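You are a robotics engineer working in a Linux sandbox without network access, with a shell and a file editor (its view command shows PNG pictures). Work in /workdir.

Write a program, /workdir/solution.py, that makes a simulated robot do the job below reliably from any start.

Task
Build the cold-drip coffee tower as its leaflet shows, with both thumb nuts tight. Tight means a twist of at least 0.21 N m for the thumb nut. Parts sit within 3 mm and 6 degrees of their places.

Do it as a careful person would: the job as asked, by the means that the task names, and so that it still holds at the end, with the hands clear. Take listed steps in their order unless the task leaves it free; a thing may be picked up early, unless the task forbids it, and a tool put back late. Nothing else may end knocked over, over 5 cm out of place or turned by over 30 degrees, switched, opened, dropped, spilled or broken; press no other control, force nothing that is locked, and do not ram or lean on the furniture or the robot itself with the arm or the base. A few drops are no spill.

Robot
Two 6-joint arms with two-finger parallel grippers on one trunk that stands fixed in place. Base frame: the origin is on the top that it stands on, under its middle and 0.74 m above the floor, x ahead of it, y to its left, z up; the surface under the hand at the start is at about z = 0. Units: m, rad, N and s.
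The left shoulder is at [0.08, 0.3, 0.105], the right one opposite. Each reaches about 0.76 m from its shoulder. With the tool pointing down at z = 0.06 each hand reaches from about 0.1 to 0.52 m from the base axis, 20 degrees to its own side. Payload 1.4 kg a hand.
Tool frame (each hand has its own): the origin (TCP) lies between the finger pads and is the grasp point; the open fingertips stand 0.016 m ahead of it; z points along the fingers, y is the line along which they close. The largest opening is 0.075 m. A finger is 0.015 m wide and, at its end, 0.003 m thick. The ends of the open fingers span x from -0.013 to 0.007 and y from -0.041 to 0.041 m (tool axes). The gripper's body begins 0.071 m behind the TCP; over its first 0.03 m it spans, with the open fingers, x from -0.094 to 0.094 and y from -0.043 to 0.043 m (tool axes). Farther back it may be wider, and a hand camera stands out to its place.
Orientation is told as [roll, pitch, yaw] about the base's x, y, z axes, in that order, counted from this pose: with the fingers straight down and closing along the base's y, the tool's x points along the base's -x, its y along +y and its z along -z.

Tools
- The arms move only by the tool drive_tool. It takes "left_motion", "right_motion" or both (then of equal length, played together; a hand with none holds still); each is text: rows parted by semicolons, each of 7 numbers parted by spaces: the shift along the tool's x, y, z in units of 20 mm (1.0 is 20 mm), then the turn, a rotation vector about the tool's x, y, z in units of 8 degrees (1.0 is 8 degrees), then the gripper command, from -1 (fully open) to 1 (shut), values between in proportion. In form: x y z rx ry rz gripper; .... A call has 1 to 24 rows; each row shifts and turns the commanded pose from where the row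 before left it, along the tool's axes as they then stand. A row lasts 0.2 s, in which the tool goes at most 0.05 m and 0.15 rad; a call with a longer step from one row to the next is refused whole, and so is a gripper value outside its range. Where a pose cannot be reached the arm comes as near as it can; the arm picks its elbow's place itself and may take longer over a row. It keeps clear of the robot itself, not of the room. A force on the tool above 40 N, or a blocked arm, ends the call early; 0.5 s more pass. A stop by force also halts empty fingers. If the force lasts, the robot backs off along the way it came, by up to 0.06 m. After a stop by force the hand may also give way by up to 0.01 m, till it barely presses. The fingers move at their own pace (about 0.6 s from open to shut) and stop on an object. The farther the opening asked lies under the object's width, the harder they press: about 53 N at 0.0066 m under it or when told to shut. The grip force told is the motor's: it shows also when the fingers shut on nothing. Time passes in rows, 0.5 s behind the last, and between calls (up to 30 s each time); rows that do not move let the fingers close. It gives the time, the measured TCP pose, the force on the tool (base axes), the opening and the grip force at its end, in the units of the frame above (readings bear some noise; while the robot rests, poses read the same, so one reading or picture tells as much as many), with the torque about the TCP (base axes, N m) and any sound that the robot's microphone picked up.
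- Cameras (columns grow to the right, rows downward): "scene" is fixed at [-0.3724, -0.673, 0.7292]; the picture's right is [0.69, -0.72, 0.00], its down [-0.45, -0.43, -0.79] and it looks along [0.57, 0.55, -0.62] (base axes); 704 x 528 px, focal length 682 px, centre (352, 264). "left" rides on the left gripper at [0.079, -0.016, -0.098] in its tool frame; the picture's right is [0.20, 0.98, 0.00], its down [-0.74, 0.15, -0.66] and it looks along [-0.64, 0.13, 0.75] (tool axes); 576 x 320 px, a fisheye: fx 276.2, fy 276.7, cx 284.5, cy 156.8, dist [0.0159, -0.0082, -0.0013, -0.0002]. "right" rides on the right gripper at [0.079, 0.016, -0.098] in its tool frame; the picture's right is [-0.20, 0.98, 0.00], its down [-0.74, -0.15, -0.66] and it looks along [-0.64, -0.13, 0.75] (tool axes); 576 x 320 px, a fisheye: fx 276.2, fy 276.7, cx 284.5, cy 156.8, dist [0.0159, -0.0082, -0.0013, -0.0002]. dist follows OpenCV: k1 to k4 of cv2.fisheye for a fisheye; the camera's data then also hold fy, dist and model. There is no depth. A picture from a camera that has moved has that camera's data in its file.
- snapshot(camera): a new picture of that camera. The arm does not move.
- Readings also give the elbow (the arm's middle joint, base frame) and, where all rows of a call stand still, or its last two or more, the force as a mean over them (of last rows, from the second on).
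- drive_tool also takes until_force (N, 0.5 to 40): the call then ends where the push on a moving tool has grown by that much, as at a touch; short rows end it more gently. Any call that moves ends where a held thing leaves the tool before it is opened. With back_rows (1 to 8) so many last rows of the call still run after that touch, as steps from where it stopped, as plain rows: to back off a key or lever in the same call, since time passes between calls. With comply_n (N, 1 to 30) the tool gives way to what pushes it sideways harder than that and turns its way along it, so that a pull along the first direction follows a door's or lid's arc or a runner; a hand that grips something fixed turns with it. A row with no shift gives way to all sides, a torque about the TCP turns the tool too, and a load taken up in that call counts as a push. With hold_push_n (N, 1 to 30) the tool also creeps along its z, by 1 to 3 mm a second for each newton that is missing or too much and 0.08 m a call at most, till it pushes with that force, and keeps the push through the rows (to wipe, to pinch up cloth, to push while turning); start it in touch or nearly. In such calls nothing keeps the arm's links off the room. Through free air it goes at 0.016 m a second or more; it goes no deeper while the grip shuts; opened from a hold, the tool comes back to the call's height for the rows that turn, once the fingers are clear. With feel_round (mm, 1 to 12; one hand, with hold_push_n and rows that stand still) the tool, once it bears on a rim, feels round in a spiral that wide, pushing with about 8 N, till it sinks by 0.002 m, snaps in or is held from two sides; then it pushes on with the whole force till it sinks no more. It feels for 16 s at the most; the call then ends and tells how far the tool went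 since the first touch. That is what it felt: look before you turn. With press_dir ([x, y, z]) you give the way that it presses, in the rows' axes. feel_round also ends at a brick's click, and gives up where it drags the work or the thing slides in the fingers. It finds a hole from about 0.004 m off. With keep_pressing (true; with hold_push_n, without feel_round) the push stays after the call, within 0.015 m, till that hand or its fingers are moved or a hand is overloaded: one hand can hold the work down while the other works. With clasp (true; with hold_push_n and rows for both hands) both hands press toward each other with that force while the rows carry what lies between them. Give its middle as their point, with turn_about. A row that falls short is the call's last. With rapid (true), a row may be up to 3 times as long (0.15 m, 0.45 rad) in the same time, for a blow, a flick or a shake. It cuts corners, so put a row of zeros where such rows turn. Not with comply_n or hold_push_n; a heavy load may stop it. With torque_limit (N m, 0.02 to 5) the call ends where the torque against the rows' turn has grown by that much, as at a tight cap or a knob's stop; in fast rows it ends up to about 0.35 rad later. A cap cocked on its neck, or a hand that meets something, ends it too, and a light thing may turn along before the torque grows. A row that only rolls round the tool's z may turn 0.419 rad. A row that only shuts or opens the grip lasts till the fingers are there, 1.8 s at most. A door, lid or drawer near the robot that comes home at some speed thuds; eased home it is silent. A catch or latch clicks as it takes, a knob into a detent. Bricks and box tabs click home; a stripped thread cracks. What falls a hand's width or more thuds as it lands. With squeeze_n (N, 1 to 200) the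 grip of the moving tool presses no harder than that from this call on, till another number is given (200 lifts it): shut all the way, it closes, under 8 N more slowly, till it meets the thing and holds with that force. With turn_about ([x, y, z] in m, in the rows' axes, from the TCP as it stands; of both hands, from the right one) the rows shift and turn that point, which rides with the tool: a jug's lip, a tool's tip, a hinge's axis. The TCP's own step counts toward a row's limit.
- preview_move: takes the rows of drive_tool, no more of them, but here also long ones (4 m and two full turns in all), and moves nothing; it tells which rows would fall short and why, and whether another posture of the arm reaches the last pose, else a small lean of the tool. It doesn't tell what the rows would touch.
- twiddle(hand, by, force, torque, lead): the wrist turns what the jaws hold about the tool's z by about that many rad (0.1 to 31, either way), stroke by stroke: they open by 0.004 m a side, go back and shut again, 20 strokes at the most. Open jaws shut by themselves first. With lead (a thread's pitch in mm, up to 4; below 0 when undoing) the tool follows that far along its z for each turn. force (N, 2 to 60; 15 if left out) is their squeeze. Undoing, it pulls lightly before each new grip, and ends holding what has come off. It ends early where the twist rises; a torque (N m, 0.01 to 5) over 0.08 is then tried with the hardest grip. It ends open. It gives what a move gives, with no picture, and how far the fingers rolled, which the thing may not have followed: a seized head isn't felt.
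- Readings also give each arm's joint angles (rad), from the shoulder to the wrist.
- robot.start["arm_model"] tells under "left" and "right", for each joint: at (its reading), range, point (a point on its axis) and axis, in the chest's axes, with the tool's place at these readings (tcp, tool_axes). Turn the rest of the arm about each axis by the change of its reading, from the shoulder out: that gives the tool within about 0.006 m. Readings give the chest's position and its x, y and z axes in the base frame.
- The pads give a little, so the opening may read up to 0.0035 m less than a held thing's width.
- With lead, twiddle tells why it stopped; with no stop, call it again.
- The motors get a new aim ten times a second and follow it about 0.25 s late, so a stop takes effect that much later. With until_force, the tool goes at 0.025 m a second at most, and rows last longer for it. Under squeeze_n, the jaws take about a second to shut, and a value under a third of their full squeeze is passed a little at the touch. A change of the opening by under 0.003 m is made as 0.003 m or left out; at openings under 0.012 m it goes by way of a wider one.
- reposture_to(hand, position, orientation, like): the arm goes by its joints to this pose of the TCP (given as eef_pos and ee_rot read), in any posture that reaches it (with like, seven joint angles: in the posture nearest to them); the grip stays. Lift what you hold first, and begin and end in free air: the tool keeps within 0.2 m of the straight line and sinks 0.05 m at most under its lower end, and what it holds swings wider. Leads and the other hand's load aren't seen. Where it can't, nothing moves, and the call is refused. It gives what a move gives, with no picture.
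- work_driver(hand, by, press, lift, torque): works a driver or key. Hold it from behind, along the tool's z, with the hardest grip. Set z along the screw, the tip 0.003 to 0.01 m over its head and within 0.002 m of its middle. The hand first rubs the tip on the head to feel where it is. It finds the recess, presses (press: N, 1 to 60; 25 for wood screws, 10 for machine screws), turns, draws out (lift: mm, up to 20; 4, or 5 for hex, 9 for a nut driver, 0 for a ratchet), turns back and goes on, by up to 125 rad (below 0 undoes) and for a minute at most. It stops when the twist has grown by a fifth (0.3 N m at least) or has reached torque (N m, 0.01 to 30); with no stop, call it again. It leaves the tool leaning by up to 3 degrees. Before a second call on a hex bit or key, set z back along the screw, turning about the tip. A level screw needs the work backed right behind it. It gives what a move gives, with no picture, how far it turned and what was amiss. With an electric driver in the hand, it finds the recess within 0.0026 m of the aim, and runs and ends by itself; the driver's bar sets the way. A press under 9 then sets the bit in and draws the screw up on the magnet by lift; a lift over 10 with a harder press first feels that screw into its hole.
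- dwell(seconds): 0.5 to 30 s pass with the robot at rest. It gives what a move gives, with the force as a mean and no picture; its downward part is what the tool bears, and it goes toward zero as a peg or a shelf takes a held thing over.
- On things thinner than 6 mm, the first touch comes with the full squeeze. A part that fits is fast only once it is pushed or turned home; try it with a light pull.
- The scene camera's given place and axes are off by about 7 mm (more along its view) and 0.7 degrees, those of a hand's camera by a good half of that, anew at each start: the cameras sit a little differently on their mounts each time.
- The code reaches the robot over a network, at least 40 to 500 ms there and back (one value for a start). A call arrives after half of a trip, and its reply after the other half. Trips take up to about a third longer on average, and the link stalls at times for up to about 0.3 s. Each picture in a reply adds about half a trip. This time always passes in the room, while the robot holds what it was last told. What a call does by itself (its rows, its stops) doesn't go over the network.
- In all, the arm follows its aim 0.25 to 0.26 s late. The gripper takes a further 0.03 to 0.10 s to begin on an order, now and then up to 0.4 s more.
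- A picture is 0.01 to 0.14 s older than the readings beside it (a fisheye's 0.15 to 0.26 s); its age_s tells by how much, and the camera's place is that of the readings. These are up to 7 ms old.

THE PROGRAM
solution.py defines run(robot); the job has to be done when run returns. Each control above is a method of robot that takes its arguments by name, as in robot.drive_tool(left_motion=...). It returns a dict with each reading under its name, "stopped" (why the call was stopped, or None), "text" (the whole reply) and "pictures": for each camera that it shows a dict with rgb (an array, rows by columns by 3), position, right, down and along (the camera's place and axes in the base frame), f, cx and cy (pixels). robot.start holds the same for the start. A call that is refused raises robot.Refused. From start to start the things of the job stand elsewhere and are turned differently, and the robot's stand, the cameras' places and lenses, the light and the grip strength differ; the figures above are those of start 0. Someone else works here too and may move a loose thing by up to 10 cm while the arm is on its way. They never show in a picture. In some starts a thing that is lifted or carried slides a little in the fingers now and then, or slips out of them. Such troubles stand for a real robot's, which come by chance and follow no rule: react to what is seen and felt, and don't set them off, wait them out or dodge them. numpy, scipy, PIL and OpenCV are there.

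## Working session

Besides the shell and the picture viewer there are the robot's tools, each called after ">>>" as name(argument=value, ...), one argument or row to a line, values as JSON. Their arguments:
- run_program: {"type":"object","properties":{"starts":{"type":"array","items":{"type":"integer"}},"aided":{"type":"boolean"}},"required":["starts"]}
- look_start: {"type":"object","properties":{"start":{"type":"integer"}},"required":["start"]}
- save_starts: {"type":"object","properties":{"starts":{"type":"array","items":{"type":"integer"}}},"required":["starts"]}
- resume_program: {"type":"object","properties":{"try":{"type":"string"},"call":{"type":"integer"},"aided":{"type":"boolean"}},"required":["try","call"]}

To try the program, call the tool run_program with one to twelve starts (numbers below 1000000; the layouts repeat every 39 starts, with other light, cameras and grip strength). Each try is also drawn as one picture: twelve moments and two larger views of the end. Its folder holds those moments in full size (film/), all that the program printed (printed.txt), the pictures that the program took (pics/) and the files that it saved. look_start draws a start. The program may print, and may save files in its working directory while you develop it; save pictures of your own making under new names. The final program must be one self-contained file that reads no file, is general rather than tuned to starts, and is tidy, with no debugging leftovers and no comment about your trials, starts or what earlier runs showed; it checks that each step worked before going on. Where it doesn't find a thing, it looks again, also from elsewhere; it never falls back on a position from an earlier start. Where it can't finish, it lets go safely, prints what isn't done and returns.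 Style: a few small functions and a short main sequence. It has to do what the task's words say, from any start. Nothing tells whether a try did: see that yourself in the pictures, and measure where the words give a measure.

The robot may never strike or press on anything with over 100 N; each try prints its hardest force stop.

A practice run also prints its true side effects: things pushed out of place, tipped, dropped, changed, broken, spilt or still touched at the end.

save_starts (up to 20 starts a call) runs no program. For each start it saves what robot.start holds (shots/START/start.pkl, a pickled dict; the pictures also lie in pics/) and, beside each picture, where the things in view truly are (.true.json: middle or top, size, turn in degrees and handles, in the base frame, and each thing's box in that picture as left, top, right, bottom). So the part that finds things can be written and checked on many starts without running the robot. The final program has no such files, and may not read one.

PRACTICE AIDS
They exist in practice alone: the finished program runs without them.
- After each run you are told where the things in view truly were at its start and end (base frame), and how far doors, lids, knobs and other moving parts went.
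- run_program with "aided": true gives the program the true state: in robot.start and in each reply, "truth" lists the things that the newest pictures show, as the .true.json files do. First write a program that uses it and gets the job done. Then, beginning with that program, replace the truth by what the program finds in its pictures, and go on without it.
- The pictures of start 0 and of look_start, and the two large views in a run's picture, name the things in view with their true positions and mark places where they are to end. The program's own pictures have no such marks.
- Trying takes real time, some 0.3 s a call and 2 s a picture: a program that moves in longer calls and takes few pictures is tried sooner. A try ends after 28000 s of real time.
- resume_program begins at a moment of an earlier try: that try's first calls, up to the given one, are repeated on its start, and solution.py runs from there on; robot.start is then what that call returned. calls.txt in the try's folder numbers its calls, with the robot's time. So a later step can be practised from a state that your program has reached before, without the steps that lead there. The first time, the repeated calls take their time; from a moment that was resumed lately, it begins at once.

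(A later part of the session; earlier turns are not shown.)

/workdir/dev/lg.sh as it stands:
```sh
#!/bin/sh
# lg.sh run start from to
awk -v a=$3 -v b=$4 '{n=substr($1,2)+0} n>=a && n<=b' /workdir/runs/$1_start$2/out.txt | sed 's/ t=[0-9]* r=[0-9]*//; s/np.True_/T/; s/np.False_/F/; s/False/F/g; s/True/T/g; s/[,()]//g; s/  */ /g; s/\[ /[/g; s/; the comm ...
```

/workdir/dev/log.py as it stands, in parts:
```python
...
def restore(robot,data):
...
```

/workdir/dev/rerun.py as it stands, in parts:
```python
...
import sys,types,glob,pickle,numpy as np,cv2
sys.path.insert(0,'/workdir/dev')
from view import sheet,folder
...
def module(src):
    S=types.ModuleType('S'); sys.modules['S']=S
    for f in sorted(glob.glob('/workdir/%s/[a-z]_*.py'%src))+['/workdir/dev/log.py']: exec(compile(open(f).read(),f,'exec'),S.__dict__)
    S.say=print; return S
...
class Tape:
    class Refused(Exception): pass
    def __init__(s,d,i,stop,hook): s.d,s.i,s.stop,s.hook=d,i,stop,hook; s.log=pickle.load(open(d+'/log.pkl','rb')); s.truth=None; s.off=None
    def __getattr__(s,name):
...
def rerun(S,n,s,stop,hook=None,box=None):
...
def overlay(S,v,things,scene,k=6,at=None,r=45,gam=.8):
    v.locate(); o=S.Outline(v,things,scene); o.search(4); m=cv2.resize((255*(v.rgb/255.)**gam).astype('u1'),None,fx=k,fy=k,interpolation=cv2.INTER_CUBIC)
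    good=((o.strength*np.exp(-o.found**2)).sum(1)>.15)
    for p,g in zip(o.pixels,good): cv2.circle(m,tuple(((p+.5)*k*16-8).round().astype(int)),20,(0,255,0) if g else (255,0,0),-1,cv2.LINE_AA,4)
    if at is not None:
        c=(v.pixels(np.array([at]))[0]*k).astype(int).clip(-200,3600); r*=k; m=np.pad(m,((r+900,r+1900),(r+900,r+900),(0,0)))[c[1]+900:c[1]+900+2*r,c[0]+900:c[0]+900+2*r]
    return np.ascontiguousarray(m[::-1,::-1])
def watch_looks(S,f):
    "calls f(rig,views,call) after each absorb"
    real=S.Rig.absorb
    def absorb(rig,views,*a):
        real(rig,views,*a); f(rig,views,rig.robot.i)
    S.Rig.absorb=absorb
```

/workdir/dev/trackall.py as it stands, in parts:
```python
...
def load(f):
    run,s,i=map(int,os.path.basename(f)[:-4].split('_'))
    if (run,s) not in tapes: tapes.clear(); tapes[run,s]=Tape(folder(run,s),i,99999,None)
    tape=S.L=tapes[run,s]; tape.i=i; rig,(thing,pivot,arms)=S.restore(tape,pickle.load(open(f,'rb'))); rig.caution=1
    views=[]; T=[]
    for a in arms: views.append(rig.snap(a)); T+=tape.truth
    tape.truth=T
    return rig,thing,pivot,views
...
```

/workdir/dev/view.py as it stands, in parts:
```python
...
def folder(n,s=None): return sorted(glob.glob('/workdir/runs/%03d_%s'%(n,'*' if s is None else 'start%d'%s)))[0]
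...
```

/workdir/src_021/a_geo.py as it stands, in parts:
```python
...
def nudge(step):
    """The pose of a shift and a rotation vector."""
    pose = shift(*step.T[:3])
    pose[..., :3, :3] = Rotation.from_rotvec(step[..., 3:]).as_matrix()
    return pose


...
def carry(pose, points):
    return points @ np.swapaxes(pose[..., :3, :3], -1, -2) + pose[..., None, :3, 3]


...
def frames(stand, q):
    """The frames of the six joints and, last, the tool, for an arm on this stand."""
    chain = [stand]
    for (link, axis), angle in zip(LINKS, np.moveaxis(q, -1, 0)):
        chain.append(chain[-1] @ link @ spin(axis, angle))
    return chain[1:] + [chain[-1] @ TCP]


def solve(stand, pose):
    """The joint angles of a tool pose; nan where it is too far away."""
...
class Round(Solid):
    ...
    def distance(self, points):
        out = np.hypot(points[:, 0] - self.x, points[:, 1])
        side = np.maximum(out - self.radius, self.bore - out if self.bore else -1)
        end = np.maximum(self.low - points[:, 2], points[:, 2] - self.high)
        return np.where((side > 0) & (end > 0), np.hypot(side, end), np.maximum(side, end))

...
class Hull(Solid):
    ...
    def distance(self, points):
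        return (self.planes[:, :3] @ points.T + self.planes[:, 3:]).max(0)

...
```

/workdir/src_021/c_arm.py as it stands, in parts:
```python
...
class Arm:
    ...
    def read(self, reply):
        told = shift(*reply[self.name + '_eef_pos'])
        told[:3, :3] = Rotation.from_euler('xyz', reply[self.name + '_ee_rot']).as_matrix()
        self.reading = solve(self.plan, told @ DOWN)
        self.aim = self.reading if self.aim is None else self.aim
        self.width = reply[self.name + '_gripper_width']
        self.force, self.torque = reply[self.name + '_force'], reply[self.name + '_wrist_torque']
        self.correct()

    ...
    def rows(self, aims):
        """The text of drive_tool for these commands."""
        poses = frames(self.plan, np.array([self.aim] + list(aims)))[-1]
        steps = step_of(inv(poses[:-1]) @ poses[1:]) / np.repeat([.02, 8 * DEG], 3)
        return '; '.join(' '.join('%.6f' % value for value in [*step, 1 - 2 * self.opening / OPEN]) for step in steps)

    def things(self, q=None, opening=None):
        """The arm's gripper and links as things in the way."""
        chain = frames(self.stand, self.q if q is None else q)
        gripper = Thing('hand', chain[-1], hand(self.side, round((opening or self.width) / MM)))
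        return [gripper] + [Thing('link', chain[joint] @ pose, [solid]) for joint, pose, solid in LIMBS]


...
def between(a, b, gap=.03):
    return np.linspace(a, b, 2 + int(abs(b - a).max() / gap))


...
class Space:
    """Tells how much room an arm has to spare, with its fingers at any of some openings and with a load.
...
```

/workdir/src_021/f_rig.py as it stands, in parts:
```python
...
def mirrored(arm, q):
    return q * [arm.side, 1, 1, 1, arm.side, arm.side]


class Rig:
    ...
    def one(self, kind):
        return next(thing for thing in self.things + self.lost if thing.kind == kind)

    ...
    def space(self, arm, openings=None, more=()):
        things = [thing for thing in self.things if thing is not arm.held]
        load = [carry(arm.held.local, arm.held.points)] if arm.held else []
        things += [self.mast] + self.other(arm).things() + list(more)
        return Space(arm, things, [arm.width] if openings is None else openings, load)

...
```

View /workdir/runs/021_start189/film.png

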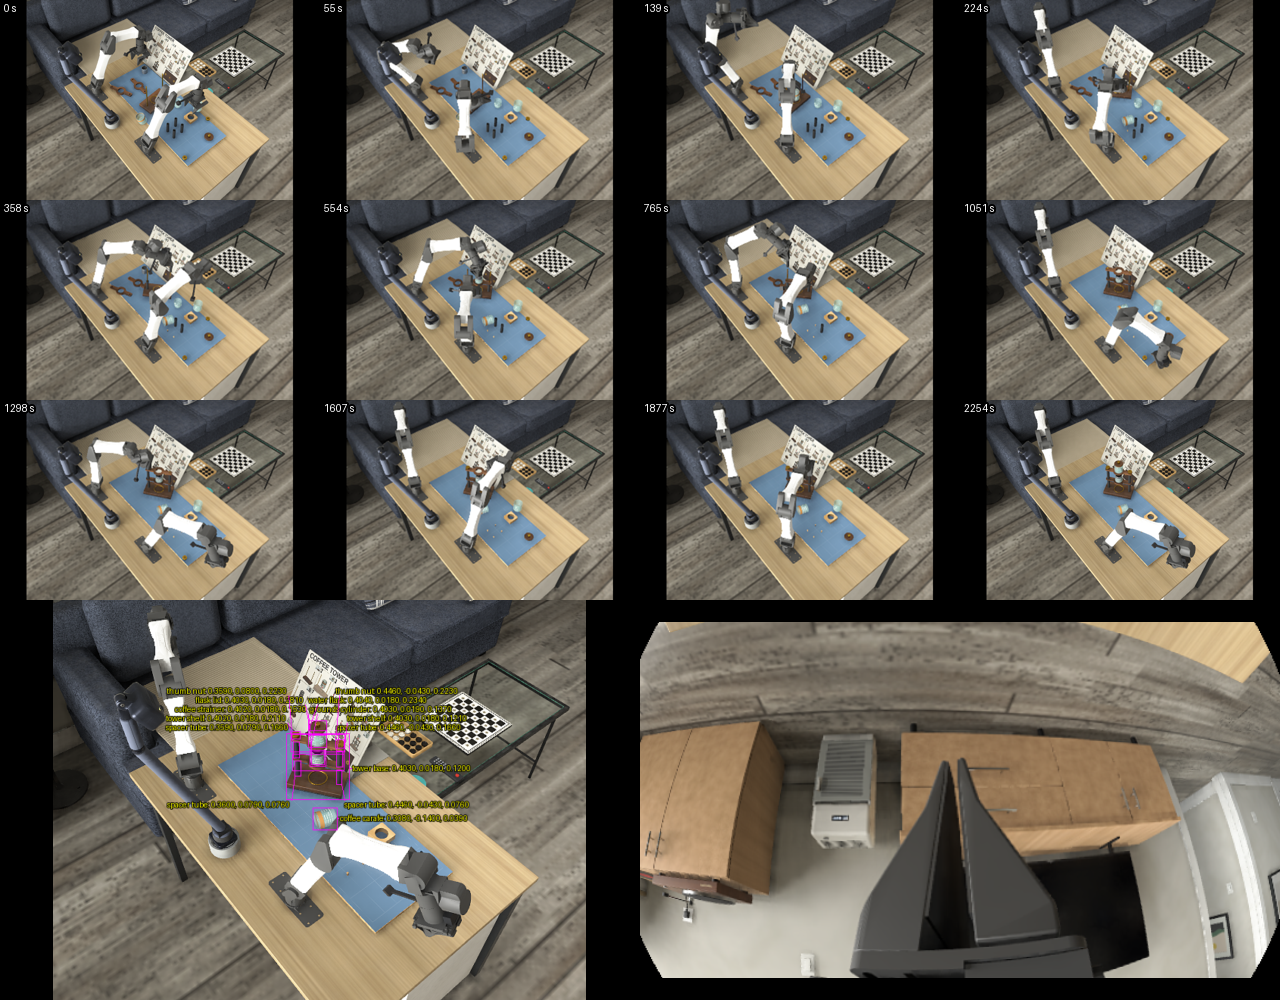

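```bash
cd /workdir; export OMP_NUM_THREADS=1 OPENBLAS_NUM_THREADS=1; cat > /tmp/t.py <<'E'
import sys; sys.path.insert(0,'/workdir/dev')
from rerun import *
for s,c in (189,81),(160,85):
    S=module('src_021'); S.say=lambda *a:0
    rig,F=rerun(S,21,s,c) if 0 else (None,None)
    log=pickle.load(open(folder(21,s)+'/log.pkl','rb'))
    for i in range(c-3,c+3):
        n,k,r,_=log[i]
        if n=='drive_tool': print(s,i,list(k),[len(v.split(';')) for v in k.values() if isinstance(v,str)],r['clock'],*[(h[0],r[h+'_eef_pos'],r[h+'_force']) for h in ('left','right')],[l for l in r['text'].split('\n') if not l.startswith(('left_','right_','chest','clock'))])
    rig,F=rerun(S,21,s,c-0.5+0) if 0 else (None,None)
    data=pickle.load(open(folder(21,s)+'/ck_1.pkl','rb')); rig,parts=S.restore(None,data)
    for i in c,c+1:
      n,k,r,_=log[i]
      for arm in rig.arms:
        if arm.name+'_motion' not in k: continue
        T=S.frames(arm.plan,arm.aim)[-1]
        for row in k[arm.name+'_motion'].split(';'):
            v=np.array(row.split(),float); T=T@S.nudge(v[:6]*np.repeat([.02,8*S.DEG],3)); a=S.solve(arm.plan,T); q=a+arm.q-arm.reading
            th=arm.things(q); d=[(min(o.distance(S.carry(t.pose,t.points)).min() for t in th[:1]),min(o.distance(S.carry(t.pose,t.points)).min() for t in th[1:])) for o in (rig.one('base'),rig.one('carafe'))]
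            print(i,arm.name,T[:3,3].round(3),a.round(2),(np.array(d)*1e3).round(0).ravel())
        arm.aim=a
E
python3 /tmp/t.py 2>&1 | cut -c1-260
```

```text
189 78 ['right_motion'] [6] 160.5 ('l', [0.0937, -0.0438, 0.1076], [-0.8, 0.0, 2.2]) ('r', [0.3269, -0.048, 0.1159], [-2.6, -2.0, -2.9]) ["right joints allow a turn about the tool's z of: [3.142, -1.047]"]
189 81 ['right_motion'] [24] 168.9 ('l', [0.0941, -0.0437, 0.1067], [-0.6, 0.4, 1.7]) ('r', [0.2868, -0.6197, 0.1951], [0.0, -0.1, -2.7]) ["right joints allow a turn about the tool's z of: [2.269, -1.92]"]
189 82 ['right_motion'] [7] 171.1 ('l', [0.0942, -0.0436, 0.1065], [-0.3, 0.0, 2.2]) ('r', [0.1889, -0.6772, 0.2145], [1.7, -1.6, -1.0]) ["right joints allow a turn about the tool's z of: [2.094, -2.094]"]
189 83 ['right_motion'] [1] 172.9 ('l', [0.0942, -0.0435, 0.1063], [-0.4, 0.1, 1.5]) ('r', [0.1881, -0.6774, 0.215], [1.8, -2.0, 0.6]) ["right joints allow a turn about the tool's z of: [2.094, -2.094]"]
81 right [ 0.335 -0.057  0.13 ] [ 0.83  0.47  1.23  1.43  0.05 -0.85] [  2.  48.   6. 155.]
81 right [ 0.349 -0.07   0.132] [ 0.78  0.47  1.22  1.42  0.05 -0.83] [ -1.  38.   8. 158.]
81 right [ 0.369 -0.089  0.135] [ 0.71  0.46  1.21  1.4   0.05 -0.8 ] [  0.  35.  12. 161.]
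81 right [ 0.386 -0.111  0.139] [ 0.63  0.46  1.2   1.4   0.05 -0.76] [ -2.  41.  29. 167.]
81 right [ 0.4   -0.136  0.142] [ 0.55  0.46  1.19  1.4   0.05 -0.73] [  2.  57.  53. 177.]
81 right [ 0.412 -0.161  0.146] [ 0.48  0.45  1.18  1.39  0.06 -0.7 ] [ 18.  82.  78. 190.]
81 right [ 0.422 -0.187  0.149] [ 0.4   0.45  1.17  1.39  0.06 -0.67] [ 38. 111. 104. 206.]
81 right [ 0.431 -0.214  0.153] [ 0.32  0.44  1.17  1.39  0.06 -0.63] [ 70. 131. 131. 224.]
81 right [ 0.437 -0.242  0.156] [ 0.24  0.44  1.16  1.39  0.06 -0.6 ] [103. 131. 158. 243.]
81 right [ 0.441 -0.27   0.16 ] [ 0.17  0.44  1.15  1.39  0.06 -0.57] [137. 132. 186. 264.]
81 right [ 0.443 -0.298  0.163] [ 0.09  0.43  1.14  1.39  0.06 -0.54] [160. 135. 214. 269.]
81 right [ 0.444 -0.326  0.167] [ 0.01  0.43  1.13  1.39  0.06 -0.51] [180. 137. 240. 273.]
81 right [ 0.442 -0.355  0.171] [-0.06  0.42  1.12  1.38  0.06 -0.47] [201. 138. 264. 276.]
81 right [ 0.437 -0.383  0.174] [-0.14  0.42  1.11  1.38  0.06 -0.44] [223. 141. 287. 280.]
81 right [ 0.431 -0.411  0.178] [-0.22  0.42  1.1   1.38  0.06 -0.41] [253. 143. 311. 283.]
81 right [ 0.423 -0.438  0.182] [-0.3   0.41  1.09  1.38  0.06 -0.38] [282. 145. 335. 286.]
81 right [ 0.413 -0.465  0.186] [-0.37  0.41  1.08  1.38  0.06 -0.35] [306. 147. 358. 289.]
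81 right [ 0.4   -0.491  0.189] [-0.45  0.4   1.07  1.38  0.06 -0.31] [324. 149. 382. 292.]
81 right [ 0.386 -0.517  0.193] [-0.53  0.4   1.06  1.38  0.06 -0.28] [336. 151. 405. 294.]
81 right [ 0.37  -0.541  0.197] [-0.61  0.4   1.05  1.37  0.07 -0.25] [347. 153. 423. 296.]
81 right [ 0.352 -0.564  0.201] [-0.68  0.39  1.04  1.37  0.07 -0.22] [358. 154. 437. 298.]
81 right [ 0.332 -0.586  0.205] [-0.76  0.39  1.03  1.37  0.07 -0.18] [368. 155. 450. 299.]
81 right [ 0.311 -0.606  0.209] [-0.84  0.38  1.03  1.37  0.07 -0.15] [377. 156. 464. 300.]
81 right [ 0.288 -0.624  0.213] [-0.92  0.38  1.02  1.37  0.07 -0.12] [387. 157. 477. 300.]
82 right [ 0.264 -0.641  0.217] [-0.99  0.38  1.01  1.37  0.07 -0.09] [395. 158. 491. 301.]
82 right [ 0.239 -0.656  0.221] [-1.07  0.37  1.    1.37  0.07 -0.05] [403. 159. 504. 302.]
82 right [ 0.212 -0.67   0.225] [-1.15  0.37  0.99  1.36  0.07 -0.02] [411. 159. 517. 303.]
82 right [ 0.196 -0.676  0.227] [-1.19  0.37  0.98  1.36  0.07 -0.  ] [415. 160. 524. 304.]
82 right [ 0.19  -0.679  0.228] [-1.21  0.37  0.98  1.36  0.07  0.  ] [416. 161. 528. 304.]
82 right [ 0.188 -0.68   0.229] [-1.22  0.37  0.98  1.36  0.07  0.01] [417. 161. 528. 304.]
82 right [ 0.188 -0.68   0.229] [-1.22  0.37  0.98  1.36  0.07  0.01] [417. 161. 528. 304.]
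160 82 ['right_motion'] [6] 156.4 ('l', [0.2631, -0.0683, 0.07], [0.0, -0.3, 0.9]) ('r', [0.4321, -0.1605, 0.1177], [-8.1, -4.5, -3.8]) ["right joints allow a turn about the tool's z of: [2.967, -1.222]"]
160 85 ['right_motion'] [24] 165.1 ('l', [0.2635, -0.0674, 0.0689], [-0.5, 0.3, 1.4]) ('r', [0.2115, -0.6827, 0.2208], [1.7, -2.8, 0.5]) ["right joints allow a turn about the tool's z of: [2.094, -2.094]"]
160 86 ['right_motion'] [2] 166.6 ('l', [0.2636, -0.0673, 0.0687], [-0.7, 0.9, 2.0]) ('r', [0.2121, -0.6846, 0.2234], [2.4, -4.0, 2.6]) ["right joints allow a turn about the tool's z of: [2.094, -2.094]"]
160 87 ['right_motion'] [1] 167.9 ('l', [0.2636, -0.0672, 0.0686], [-1.4, 0.7, 1.8]) ('r', [0.212, -0.6846, 0.2235], [2.2, -2.4, 1.3]) ["right joints allow a turn about the tool's z of: [2.094, -2.094]"]
85 right [ 0.441 -0.174  0.129] [ 0.4   0.6   1.01  1.46  0.02 -0.74] [ -1.  54.   9. 159.]
85 right [ 0.448 -0.192  0.14 ] [ 0.35  0.58  1.01  1.46  0.02 -0.72] [ -1.  51.  19. 170.]
85 right [ 0.455 -0.219  0.144] [ 0.28  0.57  1.01  1.45  0.02 -0.69] [  0.  48.  24. 173.]
85 right [ 0.46  -0.247  0.149] [ 0.21  0.56  1.    1.44  0.02 -0.65] [ -1.  54.  37. 181.]
85 right [ 0.463 -0.276  0.153] [ 0.13  0.55  1.    1.44  0.02 -0.62] [ -2.  69.  60. 191.]
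85 right [ 0.464 -0.304  0.157] [ 0.06  0.54  1.    1.43  0.02 -0.59] [  7.  92.  85. 205.]
85 right [ 0.463 -0.333  0.161] [-0.02  0.53  1.    1.42  0.02 -0.55] [ 37. 119. 112. 221.]
85 right [ 0.46  -0.361  0.165] [-0.09  0.52  1.    1.42  0.02 -0.52] [ 71. 149. 139. 239.]
85 right [ 0.455 -0.39   0.17 ] [-0.16  0.51  1.    1.41  0.02 -0.49] [106. 160. 166. 258.]
85 right [ 0.448 -0.417  0.174] [-0.24  0.49  1.    1.4   0.02 -0.45] [138. 165. 194. 277.]
85 right [ 0.44  -0.445  0.178] [-0.31  0.48  1.    1.4   0.02 -0.42] [158. 169. 220. 282.]
85 right [ 0.429 -0.471  0.183] [-0.39  0.47  1.    1.39  0.02 -0.39] [177. 174. 245. 286.]
85 right [ 0.416 -0.497  0.187] [-0.46  0.46  0.99  1.38  0.02 -0.36] [199. 175. 269. 291.]
85 right [ 0.402 -0.522  0.192] [-0.53  0.45  0.99  1.37  0.02 -0.32] [222. 176. 293. 295.]
85 right [ 0.385 -0.546  0.196] [-0.61  0.44  0.99  1.37  0.02 -0.29] [245. 176. 317. 299.]
85 right [ 0.368 -0.568  0.201] [-0.68  0.43  0.99  1.36  0.02 -0.26] [273. 177. 340. 303.]
85 right [ 0.348 -0.59   0.205] [-0.76  0.42  0.99  1.35  0.02 -0.22] [299. 178. 364. 306.]
85 right [ 0.327 -0.61   0.21 ] [-0.83  0.41  0.99  1.35  0.02 -0.19] [322. 179. 385. 309.]
85 right [ 0.305 -0.628  0.215] [-0.91  0.4   0.99  1.34  0.02 -0.16] [335. 180. 400. 312.]
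85 right [ 0.281 -0.645  0.22 ] [-0.98  0.39  0.99  1.33  0.01 -0.12] [348. 181. 414. 313.]
85 right [ 0.256 -0.66   0.225] [-1.06  0.38  0.99  1.33  0.01 -0.09] [361. 182. 428. 315.]
85 right [ 0.23  -0.673  0.229] [-1.13  0.37  0.98  1.32  0.01 -0.05] [373. 183. 442. 316.]
85 right [ 0.215 -0.68   0.232] [-1.17  0.36  0.98  1.32  0.01 -0.04] [380. 183. 450. 317.]
85 right [ 0.208 -0.683  0.233] [-1.19  0.36  0.98  1.31  0.01 -0.03] [383. 184. 454. 317.]
86 right [ 0.207 -0.683  0.234] [-1.2   0.36  0.98  1.31  0.01 -0.03] [384. 184. 455. 317.]
86 right [ 0.207 -0.683  0.234] [-1.2   0.36  0.98  1.31  0.01 -0.03] [384. 184. 455. 317.]
```

```bash
cd /workdir; export OMP_NUM_THREADS=1 OPENBLAS_NUM_THREADS=1; cat > /tmp/t.py <<'E'
import sys; sys.path.insert(0,'/workdir/dev')
from rerun import *
for s,c in (189,81),(160,85):
    S=module('src_021'); S.say=lambda *a:0
    data=pickle.load(open(folder(21,s)+'/ck_1.pkl','rb')); rig,parts=S.restore(None,data); arm=rig.arms[1]
    path=S.between(arm.q,S.mirrored(arm,S.PARK),.05)[:14]
    print(s,'all',(rig.space(arm)(path)*1e3).round(0))
    print('  no other arm',(S.Space(arm,rig.things+[rig.mast],[arm.width])(path)*1e3).round(0))
    print('  other arm',(S.Space(arm,rig.arms[0].things(),[arm.width])(path)*1e3).round(0), rig.arms[0].q)
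E
python3 /tmp/t.py 2>&1 | cut -c1-260; for r in 018 019 020; do python3 dev/errs.py $r 2>/dev/null | sed 's/^\(.......\).*| base/\1/' | grep -v 'jumps \[\]' | cut -c1-200; done
```

```text
189 all [-42. -36. -30. -24. -18. -12.  -7.   4.  14.  24.  25.  25.  25.  25.]
  no other arm [  2.  -9.  -7.  -9.  -5. -10.  -7.   4.  14.  24.  25.  25.  25.  25.]
  other arm [-42. -36. -30. -24. -18. -12.  25.  25.  25.  25.  25.  25.  25.  25.] [-1.612   0.0187  1.9469  0.7784 -0.4573 -0.4285]
160 all [-25.  -8.  -7.  -8.  -7.  -6.  -7.  -5.   3.  23.  25.  25.  25.  25.]
  no other arm [ 2. -8. -7. -8. -7. -6. -7. -5.  3. 23. 25. 25. 25. 25.]
  other arm [-25.  25.  25.  25.  25.  25.  25.  25.  25.  25.  25.  25.  25.  25.] [-1.094   0.1552  2.0249  0.3029  0.1133  0.6411]
start48 tilt 0 0 jumps [(650, 3, 0.0), (659, 3, 0.0)]
start55 tilt 0 0 jumps [(1313, 5, 1.0), (1316, 4, 0.0)]
start56 tilt 0 3 jumps [(506, 6, 0.0), (594, 4, 1.0), (598, 6, 0.0), (604, 2, -2.0)]
start61 tilt 8 8 jumps [(366, 3, 0.0), (369, 3, 0.0), (864, 7, 0.0), (867, 7, 0.0)]
tart146 tilt 0 0 jumps [(1028, 1, -2.0)]
tart149 tilt 2 2 jumps [(1002, 2, -2.0)]
```

```bash
cd /workdir; export OMP_NUM_THREADS=1 OPENBLAS_NUM_THREADS=1; python3 -c "import numpy;print(numpy.__version__)"; for s in 157 158 159 180 194; do echo == $s; grep -E "PRINT|LOSE" runs/021_start$s/out.txt | sed 's/ t=[0-9]* r=[0-9]*//' | cut -c1-170; done; sh dev/lg.sh 021 160 203 216 200;  sh dev/lg.sh 021 189 307 319 200; echo; cat runs/0{18,19,20,21}_start*/out.txt | grep STOCK | tr ';' '\n' | grep -oE "(carafe|tube|shelf|grounds|strainer|nut|flask|lid) 0\.[0-3][0-9]" | sort | uniq -c
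```

```text
2.3.5
== 157
[205] LOSE grounds 18.33820972996554 (np.int64(161), np.float64(0.020772378375430722)) err[-51.3  45.3  -0.1] tilt 0.1/0
[205] PRINT Setback at the grounds: the grounds is not where it was. 
[1157] PRINT The tower is built. 
== 158
[396] PRINT Setback at the shelf: stopped in row 6 (right hand): the held thing left the tool; the commanded pose is now the measured one. 
[396] LOSE shelf 0 (np.int64(300), np.float64(0.7711127773751987)) err[-26.  -43.7 116.7] tilt 4.7/0 yaw -94.0/-90.0
[1033] PRINT The tower is built. 
== 159
[420] LOSE nut 15.910773584670515 (np.int64(120), np.float64(0.051115330191618555)) err[-20.7  91.1   0.2] tilt 0.9/0
[420] PRINT Setback at the nut: the nut is not where it was. 
[1043] PRINT The tower is built. 
== 180
[367] PRINT Setback at the tube: the tube did not go in. 
[939] PRINT Setback at the nut: the nut is not between the fingers. 
[1299] PRINT The tower is built. 
== 194
[52] LOSE carafe 14.471236057679997 (np.int64(147), np.float64(0.06910954927900004)) err[-2.3 55.7  2.5] tilt 0.2/0
[52] PRINT Setback at the carafe: the carafe is not where it was. 
[231] PRINT Setback at the shelf: stopped in row 10 (left hand): the held thing left the tool; the commanded pose is now the measured one. 
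[231] LOSE shelf 0 (np.int64(253), np.float64(0.6930005426402059)) err[-43.    3.8 326.4] tilt 29.2/0 yaw -26.4/-43.0
[446] LOSE nut 15.357430729649309 (np.int64(76), np.float64(0.14546424665742053)) err[-2.1 -0.7  3.7] tilt 35.6/0
[446] PRINT Setback at the tube: the nut is not where it was. 
[871] PRINT Setback at the nut: stopped in row 6 (right hand): the held thing left the tool; the commanded pose is now the measured one. 
[871] LOSE nut 0 (np.int64(88), np.float64(0.4971564369406289)) err[-3.1 -1.1 34. ] tilt 1.1/0
[1243] PRINT The tower is built. 
[205] grip r 29.0 -> 28.8 0.1
[208] look r shelf 64/0.82 err[-1. -0.2 1.3] tilt 0.1/0 yaw -86.3/94.0
[210] look r shelf 135/0.76 err[-1.5 0.5 1.1] tilt 0.1/0 yaw -86.3/94.0
[211] slide miss [-0.3 0.9 0.6] F [1.6 -1.2 3.1]
[211] creep 0 miss [[-0.3 0.9 0.6]]
[212] look r shelf 149/0.70 err[-1.9 0.7 1. ] tilt 0.1/0 yaw -86.3/94.0
[213] slide miss [-1.7 1.3 -1. ] F [1.8 0.6 2.1]
[215] creep 2 miss [[-0.2 -0.4 -0.5]]
[216] look r shelf 102/0.25 err[-1.7 0.5 1.1] tilt 0.2/0 yaw -86.3/94.0
[216] LOSE shelf 0.32349979737415824 np.int64102 np.float640.24595625253282302 err[-1.7 0.5 1.1] tilt 0.2/0 yaw -86.3/94.0
[216] PRINT Setback at the shelf: the shelf is not where it was. 
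[216] RECOVER 1
[307] look lr strainer 87/0.63 err[-2.2 10.8 2.1] tilt 3.5/3 | at [1.4 0.3 120. ] lean [0.2 -0.6] | base 227/0.67 err[-2.5 10.2 2. ] tilt 3.2/3 yaw -43.2/135.0 MISS carafe 216 43/0.14
[307] DONE mount strainer setbacks 0 err[-2.2 10.8 2.1] tilt 3.5/3 [1.4 0.3 120. ]
[307] CHECKPOINT 6 cpu 101 MB 319
[307] TAKE tube right cost 2.3 at [-5.1595 -0.9098 68.0907] t 50
[308] grip l 4.0 -> 3.1 0.0
[311] grip r 38.0 -> 38.4 0.2
[313] look r tube 60/0.69 err[4.1 8. 2.6] tilt 0.2/0 MISS carafe 216 0/0.00
[314] slide miss [2.9 0.4 2.9] F [0.9 5.0 2.0]
[315] creep 1 miss [[1.1 0.0 1.4]]
[316] look r tube 67/0.64 err[4. 8.1 2.6] tilt 0.2/0 MISS carafe 216 0/0.00
[317] slide miss [1.4 0.4 -0.1] F [-1.1 0.6 1.0]
[318] creep 1 miss [[0.4 -0.7 0.6]]
[319] look r tube 127/0.21 err[4.1 7.9 2.5] tilt 0.2/0 MISS carafe 216 0/0.00
[319] LOSE tube 2.9520741169710862 np.int64127 np.float640.21309907353786142 err[4.1 7.9 2.5] tilt 0.2/0
[319] PRINT Setback at the tube: the tube is not where it was. 
[319] RECOVER 1

      1 carafe 0.09
      1 carafe 0.12
      1 carafe 0.15
      1 shelf 0.00
      1 strainer 0.14
      2 strainer 0.39
      1 tube 0.00
      1 tube 0.37
```

```bash
cd /workdir; export OMP_NUM_THREADS=1 OPENBLAS_NUM_THREADS=1; cat dev/view.py | head -20; cat > /tmp/t.py <<'E'
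import sys; sys.path.insert(0,'/workdir/dev')
from rerun import *
M=[]
for s,cs in (160,(216,)),(189,(319,)):
    S=module('src_021'); S.say=S.print=lambda *a:0
    def seen(rig,views,i):
        if i in cs or i in [c-d for c in cs for d in (2,3,4,5,6)]:
            v=views[0]; M.append(overlay(S,v,rig.things,rig.things+rig.fixed,k=2)); print(s,i,v.astray,' '.join('%s %d/%.2f'%(t.kind[:4],*rig.support[t]) for t in rig.things if rig.support[t][0]>15))
    watch_looks(S,seen); rerun(S,21,s,cs[0])
    M=M[:-3]+M[-3:]
cv2.imwrite('/tmp/a.png',np.vstack([np.hstack(M[i:i+2]) for i in range(0,len(M)//2*2,2)])[...,::-1]); pickle.dump(M,open('/tmp/M.pkl','wb')); print(len(M))
E
python3 /tmp/t.py 2>&1 | cut -c1-260
```

```text
import pickle,sys,glob,numpy as np,cv2
def folder(n,s=None): return sorted(glob.glob('/workdir/runs/%03d_%s'%(n,'*' if s is None else 'start%d'%s)))[0]
def load(n,s=None):
    d=folder(n,s); log=pickle.load(open(d+'/log.pkl','rb'))
    for i,e in enumerate(log):
        for c,p in e[2].get('pictures',{}).items(): p['rgb']=cv2.imread(d+('/v%04d.png'%i if i else '/s_%s.png'%c))[...,::-1].copy()
    return log
def shots(log):
    out=[];r=log[0][2]
    for i,e in enumerate(log):
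        if 'left_eef_pos' in e[2]: r=e[2]
        if e[0]=='snapshot': c=e[1]['camera']; out.append(dict(i=i,cam=c,pic=e[2]['pictures'][c],r=r,truth=e[2].get('truth'),cmd=e[3]))
    return out
def sheet(ims,cols,scale=1,path='/tmp/m.png',labels=None):
    ims=[cv2.resize(np.ascontiguousarray(m),None,fx=scale,fy=scale,interpolation=cv2.INTER_CUBIC if scale>1 else cv2.INTER_AREA) for m in ims]
    H=max(m.shape[0] for m in ims);W=max(m.shape[1] for m in ims)
    S=np.zeros((H*(-(-len(ims)//cols)),W*cols,3),np.uint8)
    for i,m in enumerate(ims):
        if m.ndim==2: m=np.dstack([m]*3)
        if labels is not None: cv2.putText(m,str(labels[i]),(3,16),0,.55,(255,255,0),2)
160 210 False boar 157/0.78 shel 188/0.79 shel 135/0.76
160 212 False boar 153/0.81 shel 209/0.82 shel 149/0.70
160 216 False boar 123/0.65 shel 114/0.76 shel 102/0.25
189 313 False boar 219/0.83 flas 94/0.66 lid 16/0.41 tube 80/0.80 nut 23/0.61 tube 60/0.69 nut 22/0.80
189 316 False boar 240/0.83 flas 105/0.71 lid 20/0.76 tube 75/0.78 nut 22/0.62 tube 67/0.64 nut 17/0.83
189 319 False boar 292/0.51 flas 122/0.69 lid 16/0.19 tube 66/0.26 nut 26/0.62 tube 127/0.21
6
```

```bash
cd /workdir; python3 -c "
import pickle,cv2,numpy as np
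M=pickle.load(open('/tmp/M.pkl','rb')); cv2.imwrite('/tmp/a.png',np.vstack([M[2],M[5]])[...,::-1])"
```

```text
(no output)
```

View /tmp/a.png

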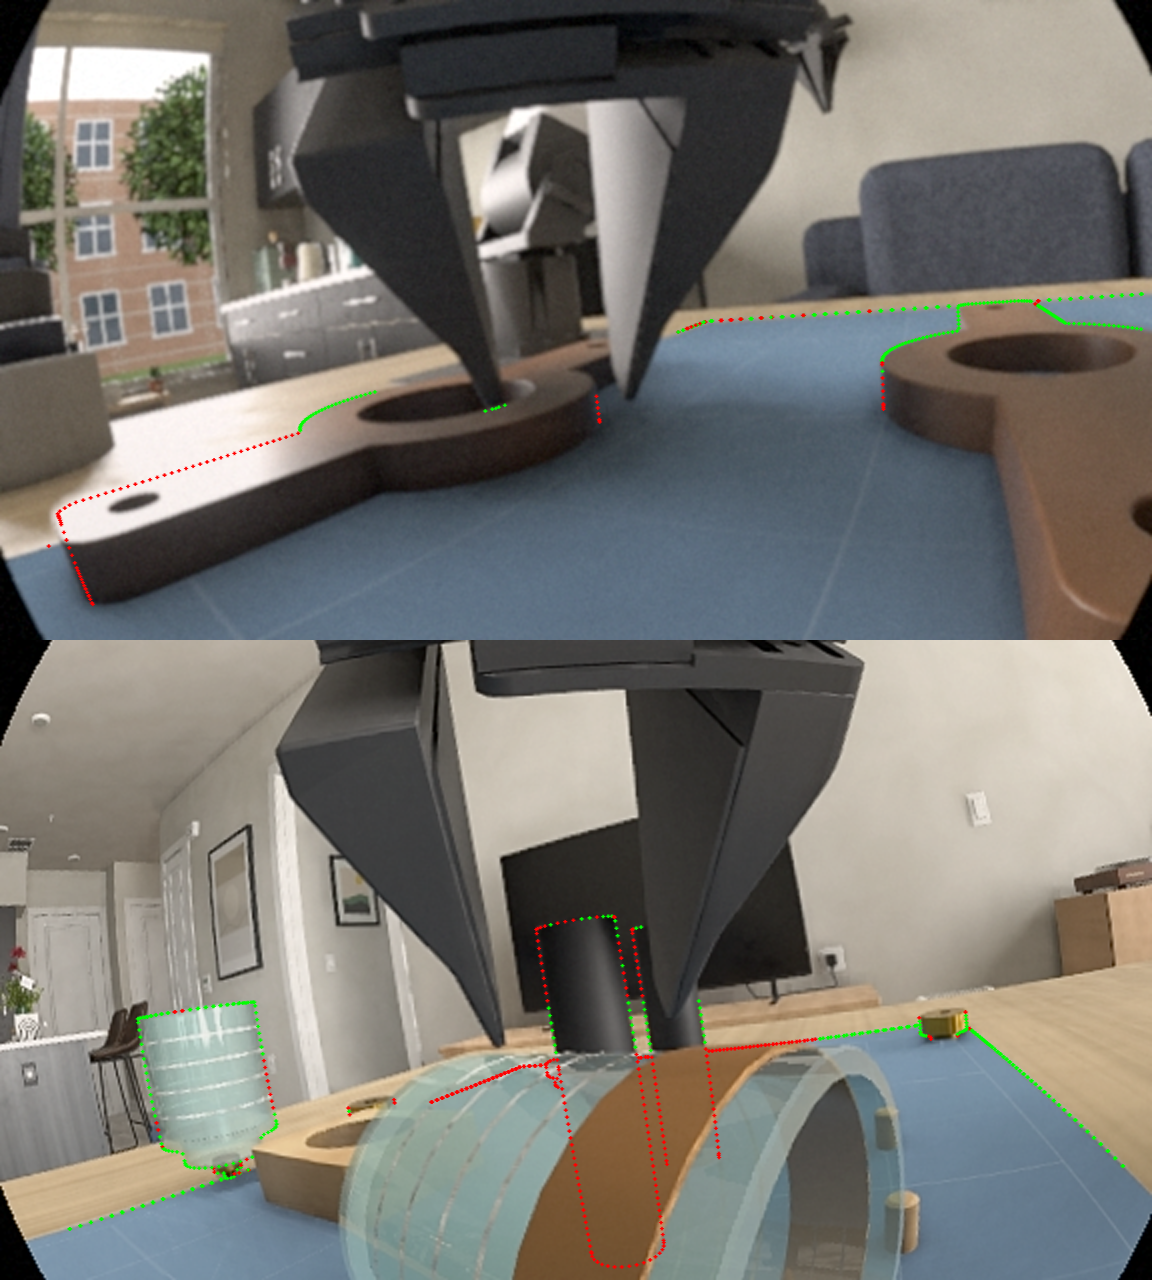

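```bash
cd /workdir; grep -H STOCK runs/0{18,19,20,21}_start*/out.txt | grep -E "(strainer|shelf|tube) 0\.[01]" | while read l; do echo "$l" | cut -c1-45; echo "$l" | tr ';' '\n' | grep -E "(strainer|shelf|tube|grounds) 0\.[0-3]"; done; sh dev/lg.sh 021 180 330 368 200; sh dev/lg.sh 021 180 925 950 220
```

```text
runs/019_start83/out.txt:[344 t=719 r=1764] S
 strainer 0.14? err[-118.1 1042.6 -125.7] tilt 7.7/15
runs/021_start160/out.txt:[133 t=260 r=708] S
 tube 0.00 err[1.5 0.7 0.6] tilt 42.0/42
runs/021_start189/out.txt:[507 t=960 r=1956] 
 shelf 0.00 err[-23.    9.1   0.9] tilt 26.6/26 yaw 69.3/68.0
[330] slide miss [-1. 0. -1.3] F [3.5 3.5 5.8]
[331] creep 1 miss [[-0.8 0.1 0.5]]
[333] look rl tube 129/0.74 err[-3.3 -11.2 3. ] tilt 1.3/2 | at [-75.6 -0.4 222.6] lean [0.1 0.1] | base 203/0.68 err[-2.5 -13.1 3.5] tilt 1.1/2 yaw -12.4/-11.0
[334] creep 1 miss [[0.2 -0.3 0.7]]
[336] look rl tube 131/0.75 err[-3.4 -11. 3.2] tilt 1.1/2 | at [-74.7 0. 222.9] lean [-0. 0.1] | base 203/0.71 err[-2.5 -13.2 3.4] tilt 1.1/2 yaw -12.4/-11.0
[336] creep 0 miss [[0.3 -0.0 0.8]]
[337] slide miss [-0.4 -0.3 0.4] F [4.1 2.5 5.6]
[339] look rl tube 125/0.78 err[-3.3 -11.5 2.6] tilt 1.1/1 | at [-75.2 -0.4 207.2] lean [-0.1 0.2] | base 194/0.70 err[-2.5 -13.3 3.4] tilt 1.2/2 yaw -12.3/-11.0
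[339] ENTERED T
[340] slide miss [0.7 0.6 0.4] F [5.0 1.9 4.2]
[342] look rl tube 112/0.71 err[-2.5 -11.1 2.7] tilt 1.3/2 | at [-75. -0.2 116.3] lean [0.1 -0. ] | base 213/0.63 err[-2.3 -13.2 3.4] tilt 1.2/2 yaw -12.5/-11.0
[342] RELEASE off [-0.1 -0.1 1.3 0.1 0.1 0.2]
[343] grip r 38.0 -> 38.6 0.0
[346] look lr tube 110/0.69 err[-2.4 -11.1 2.4] tilt 1.3/2 | at [-74.9 0.1 115. ] lean [0.1 -0.2] | base 208/0.69 err[-2.3 -13.2 3.4] tilt 1.2/2 yaw -12.5/-11.0
[346] DONE mount tube setbacks 0 err[-2.4 -11.1 2.4] tilt 1.3/2 [-74.9 0.1 115. ]
[346] CHECKPOINT 7 cpu 96 MB 322
[346] TAKE tube right cost 3.6 at [-5.2391 0. 68.0907] t 50
[350] look r tube 58/0.81 err[-5.9 -6.8 1.9] tilt 0.4/0
[351] slide miss [0.8 2.3 1.2] F [-0.9 2.2 1.9]
[352] creep 1 miss [[0.2 -1.5 -0.2]]
[353] look r tube 66/0.80 err[-5.8 -6.7 1.9] tilt 0.4/0
[354] slide miss [1.2 2. -0.5] F [0.0 2.8 1.1]
[356] creep 2 miss [[-0.3 0.1 0.3]]
[357] look r tube 109/0.84 err[-5.6 -6.6 1.8] tilt 0.4/0
[358] grip r 0.0 -> 17.2 50.0
[359] slide miss [-0.5 0.1 -0.9] F [-1.8 -2.1 -3.8]
[360] look r tube 72/0.86 err[-5.7 -7.5 1.7] tilt 0.6/0
[360] held off plan [-0.2 0.1 0.2 -0.2 -0.4 0.2]
[360] SET DOWN
[362] look r tube 75/0.78 err[-8.3 -7.2 2. ] tilt 0.3/1
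[363] slide miss [-1.1 1.6 1.6] F [-0.2 4.6 7.5]
[363] RELEASE off [-2.4 -1.3 0.6 -0.6 0.5 0.2]
[364] grip r 38.0 -> 37.8 0.1
[367] look lr tube 62/0.81 err[-7.1 -10.5 1.2] tilt 0.9/0
[367] PRINT Setback at the tube: the tube did not go in. 
[367] RECOVER 1
[368] TAKE tube right cost 2.8 at [-5.4051 -0.9531 73.6223] t 55
[925] grip r 41.6 -> 41.3 0.1
[926] look r nut 150/0.54 err[-2.9 -15.3 2.9] tilt 1.0/2 | at [74.7 -0.1 209.3] lean [-0.2 0. ] | base 2/0.57 err[-1.2 -13.4 2.5] tilt 1.1/2 yaw -14.6/-14.0
[926] STROKE 60 free z 209.26 w 0.0413 0.1 F [4.9 0.8 2.4] M 0.09 before: nut [0.531 -0.178 0.223] -145.0 base [0.455 -0.161 0.118] -14.0 2 TW 
[927] slide miss [-0.3 -0.3 -0.8] F [-7.9 3.2 -4.6]
[928] look r nut 149/0.54 err[-3.3 -15.2 2.9] tilt 1.0/2 | at [74.7 -0.1 209.3] lean [-0.2 0.1] | base 4/0.55 err[-1.6 -13.3 2.5] tilt 1.2/2 yaw -14.7/-14.0
[928] creep 0 miss [[0.2 -0.6 -0.9]]
[929] grip r 0.0 -> 26.9 13.5
[931] grip r 41.6 -> 41.3 0.0
[932] look r nut 164/0.56 err[-2.9 -15.4 2.6] tilt 1.1/2 | at [74.7 -0.1 209.1] lean [-0.2 0.1] | base 2/0.52 err[-1.4 -13.8 2.5] tilt 1.2/2 yaw -14.5/-14.0
[932] STROKE 60 free z 209.08 w 0.0413 0.0 F [0.5 -0.7 -0.7] M 0.08 before: nut [0.531 -0.178 0.223] 169.0 base [0.455 -0.161 0.118] -14.0 2 TW 
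[933] slide miss [-1.3 -0.9 -1.5] F [-9.0 3.5 -5.6]
[934] look r nut 140/0.55 err[-3. -15.3 2.6] tilt 1.1/2 | at [74.6 -0.1 209.1] lean [-0.2 0.1] | base 4/0.55 err[-1.4 -13.7 2.5] tilt 1.2/2 yaw -14.6/-14.0
[938] creep 4 miss [[-1.4 -0.3 8.9]]
[939] grip r 0.0 -> 0.0 0.0
[939] PRINT Setback at the nut: the nut is not between the fingers. 
[939] RECOVER 1
[940] grip r 16.0 -> 16.0 0.0
[941] SWEEP 60 right t 60
[942] grip r 41.6 -> 42.1 0.1
[944] look r nut 70/0.49 err[-3. -15.3 2.7] tilt 1.1/2 | at [74.6 -0.1 209.1] lean [-0.2 0.1] | base 0/0.00 err[-1.3 -13.7 2.6] tilt 1.2/2 yaw -14.6/-14.0
[945] slide miss [1.9 1.5 -1.4] F [9.0 -2.8 4.7]
[946] look r nut 163/0.53 err[-3. -15.2 2.8] tilt 1.1/2 | at [74.6 -0.1 209.1] lean [-0.2 0.1] | base 4/0.53 err[-1.3 -13.5 2.7] tilt 1.2/2 yaw -14.6/-14.0
[950] creep 4 miss [[1.1 -0.2 0.9]]
```

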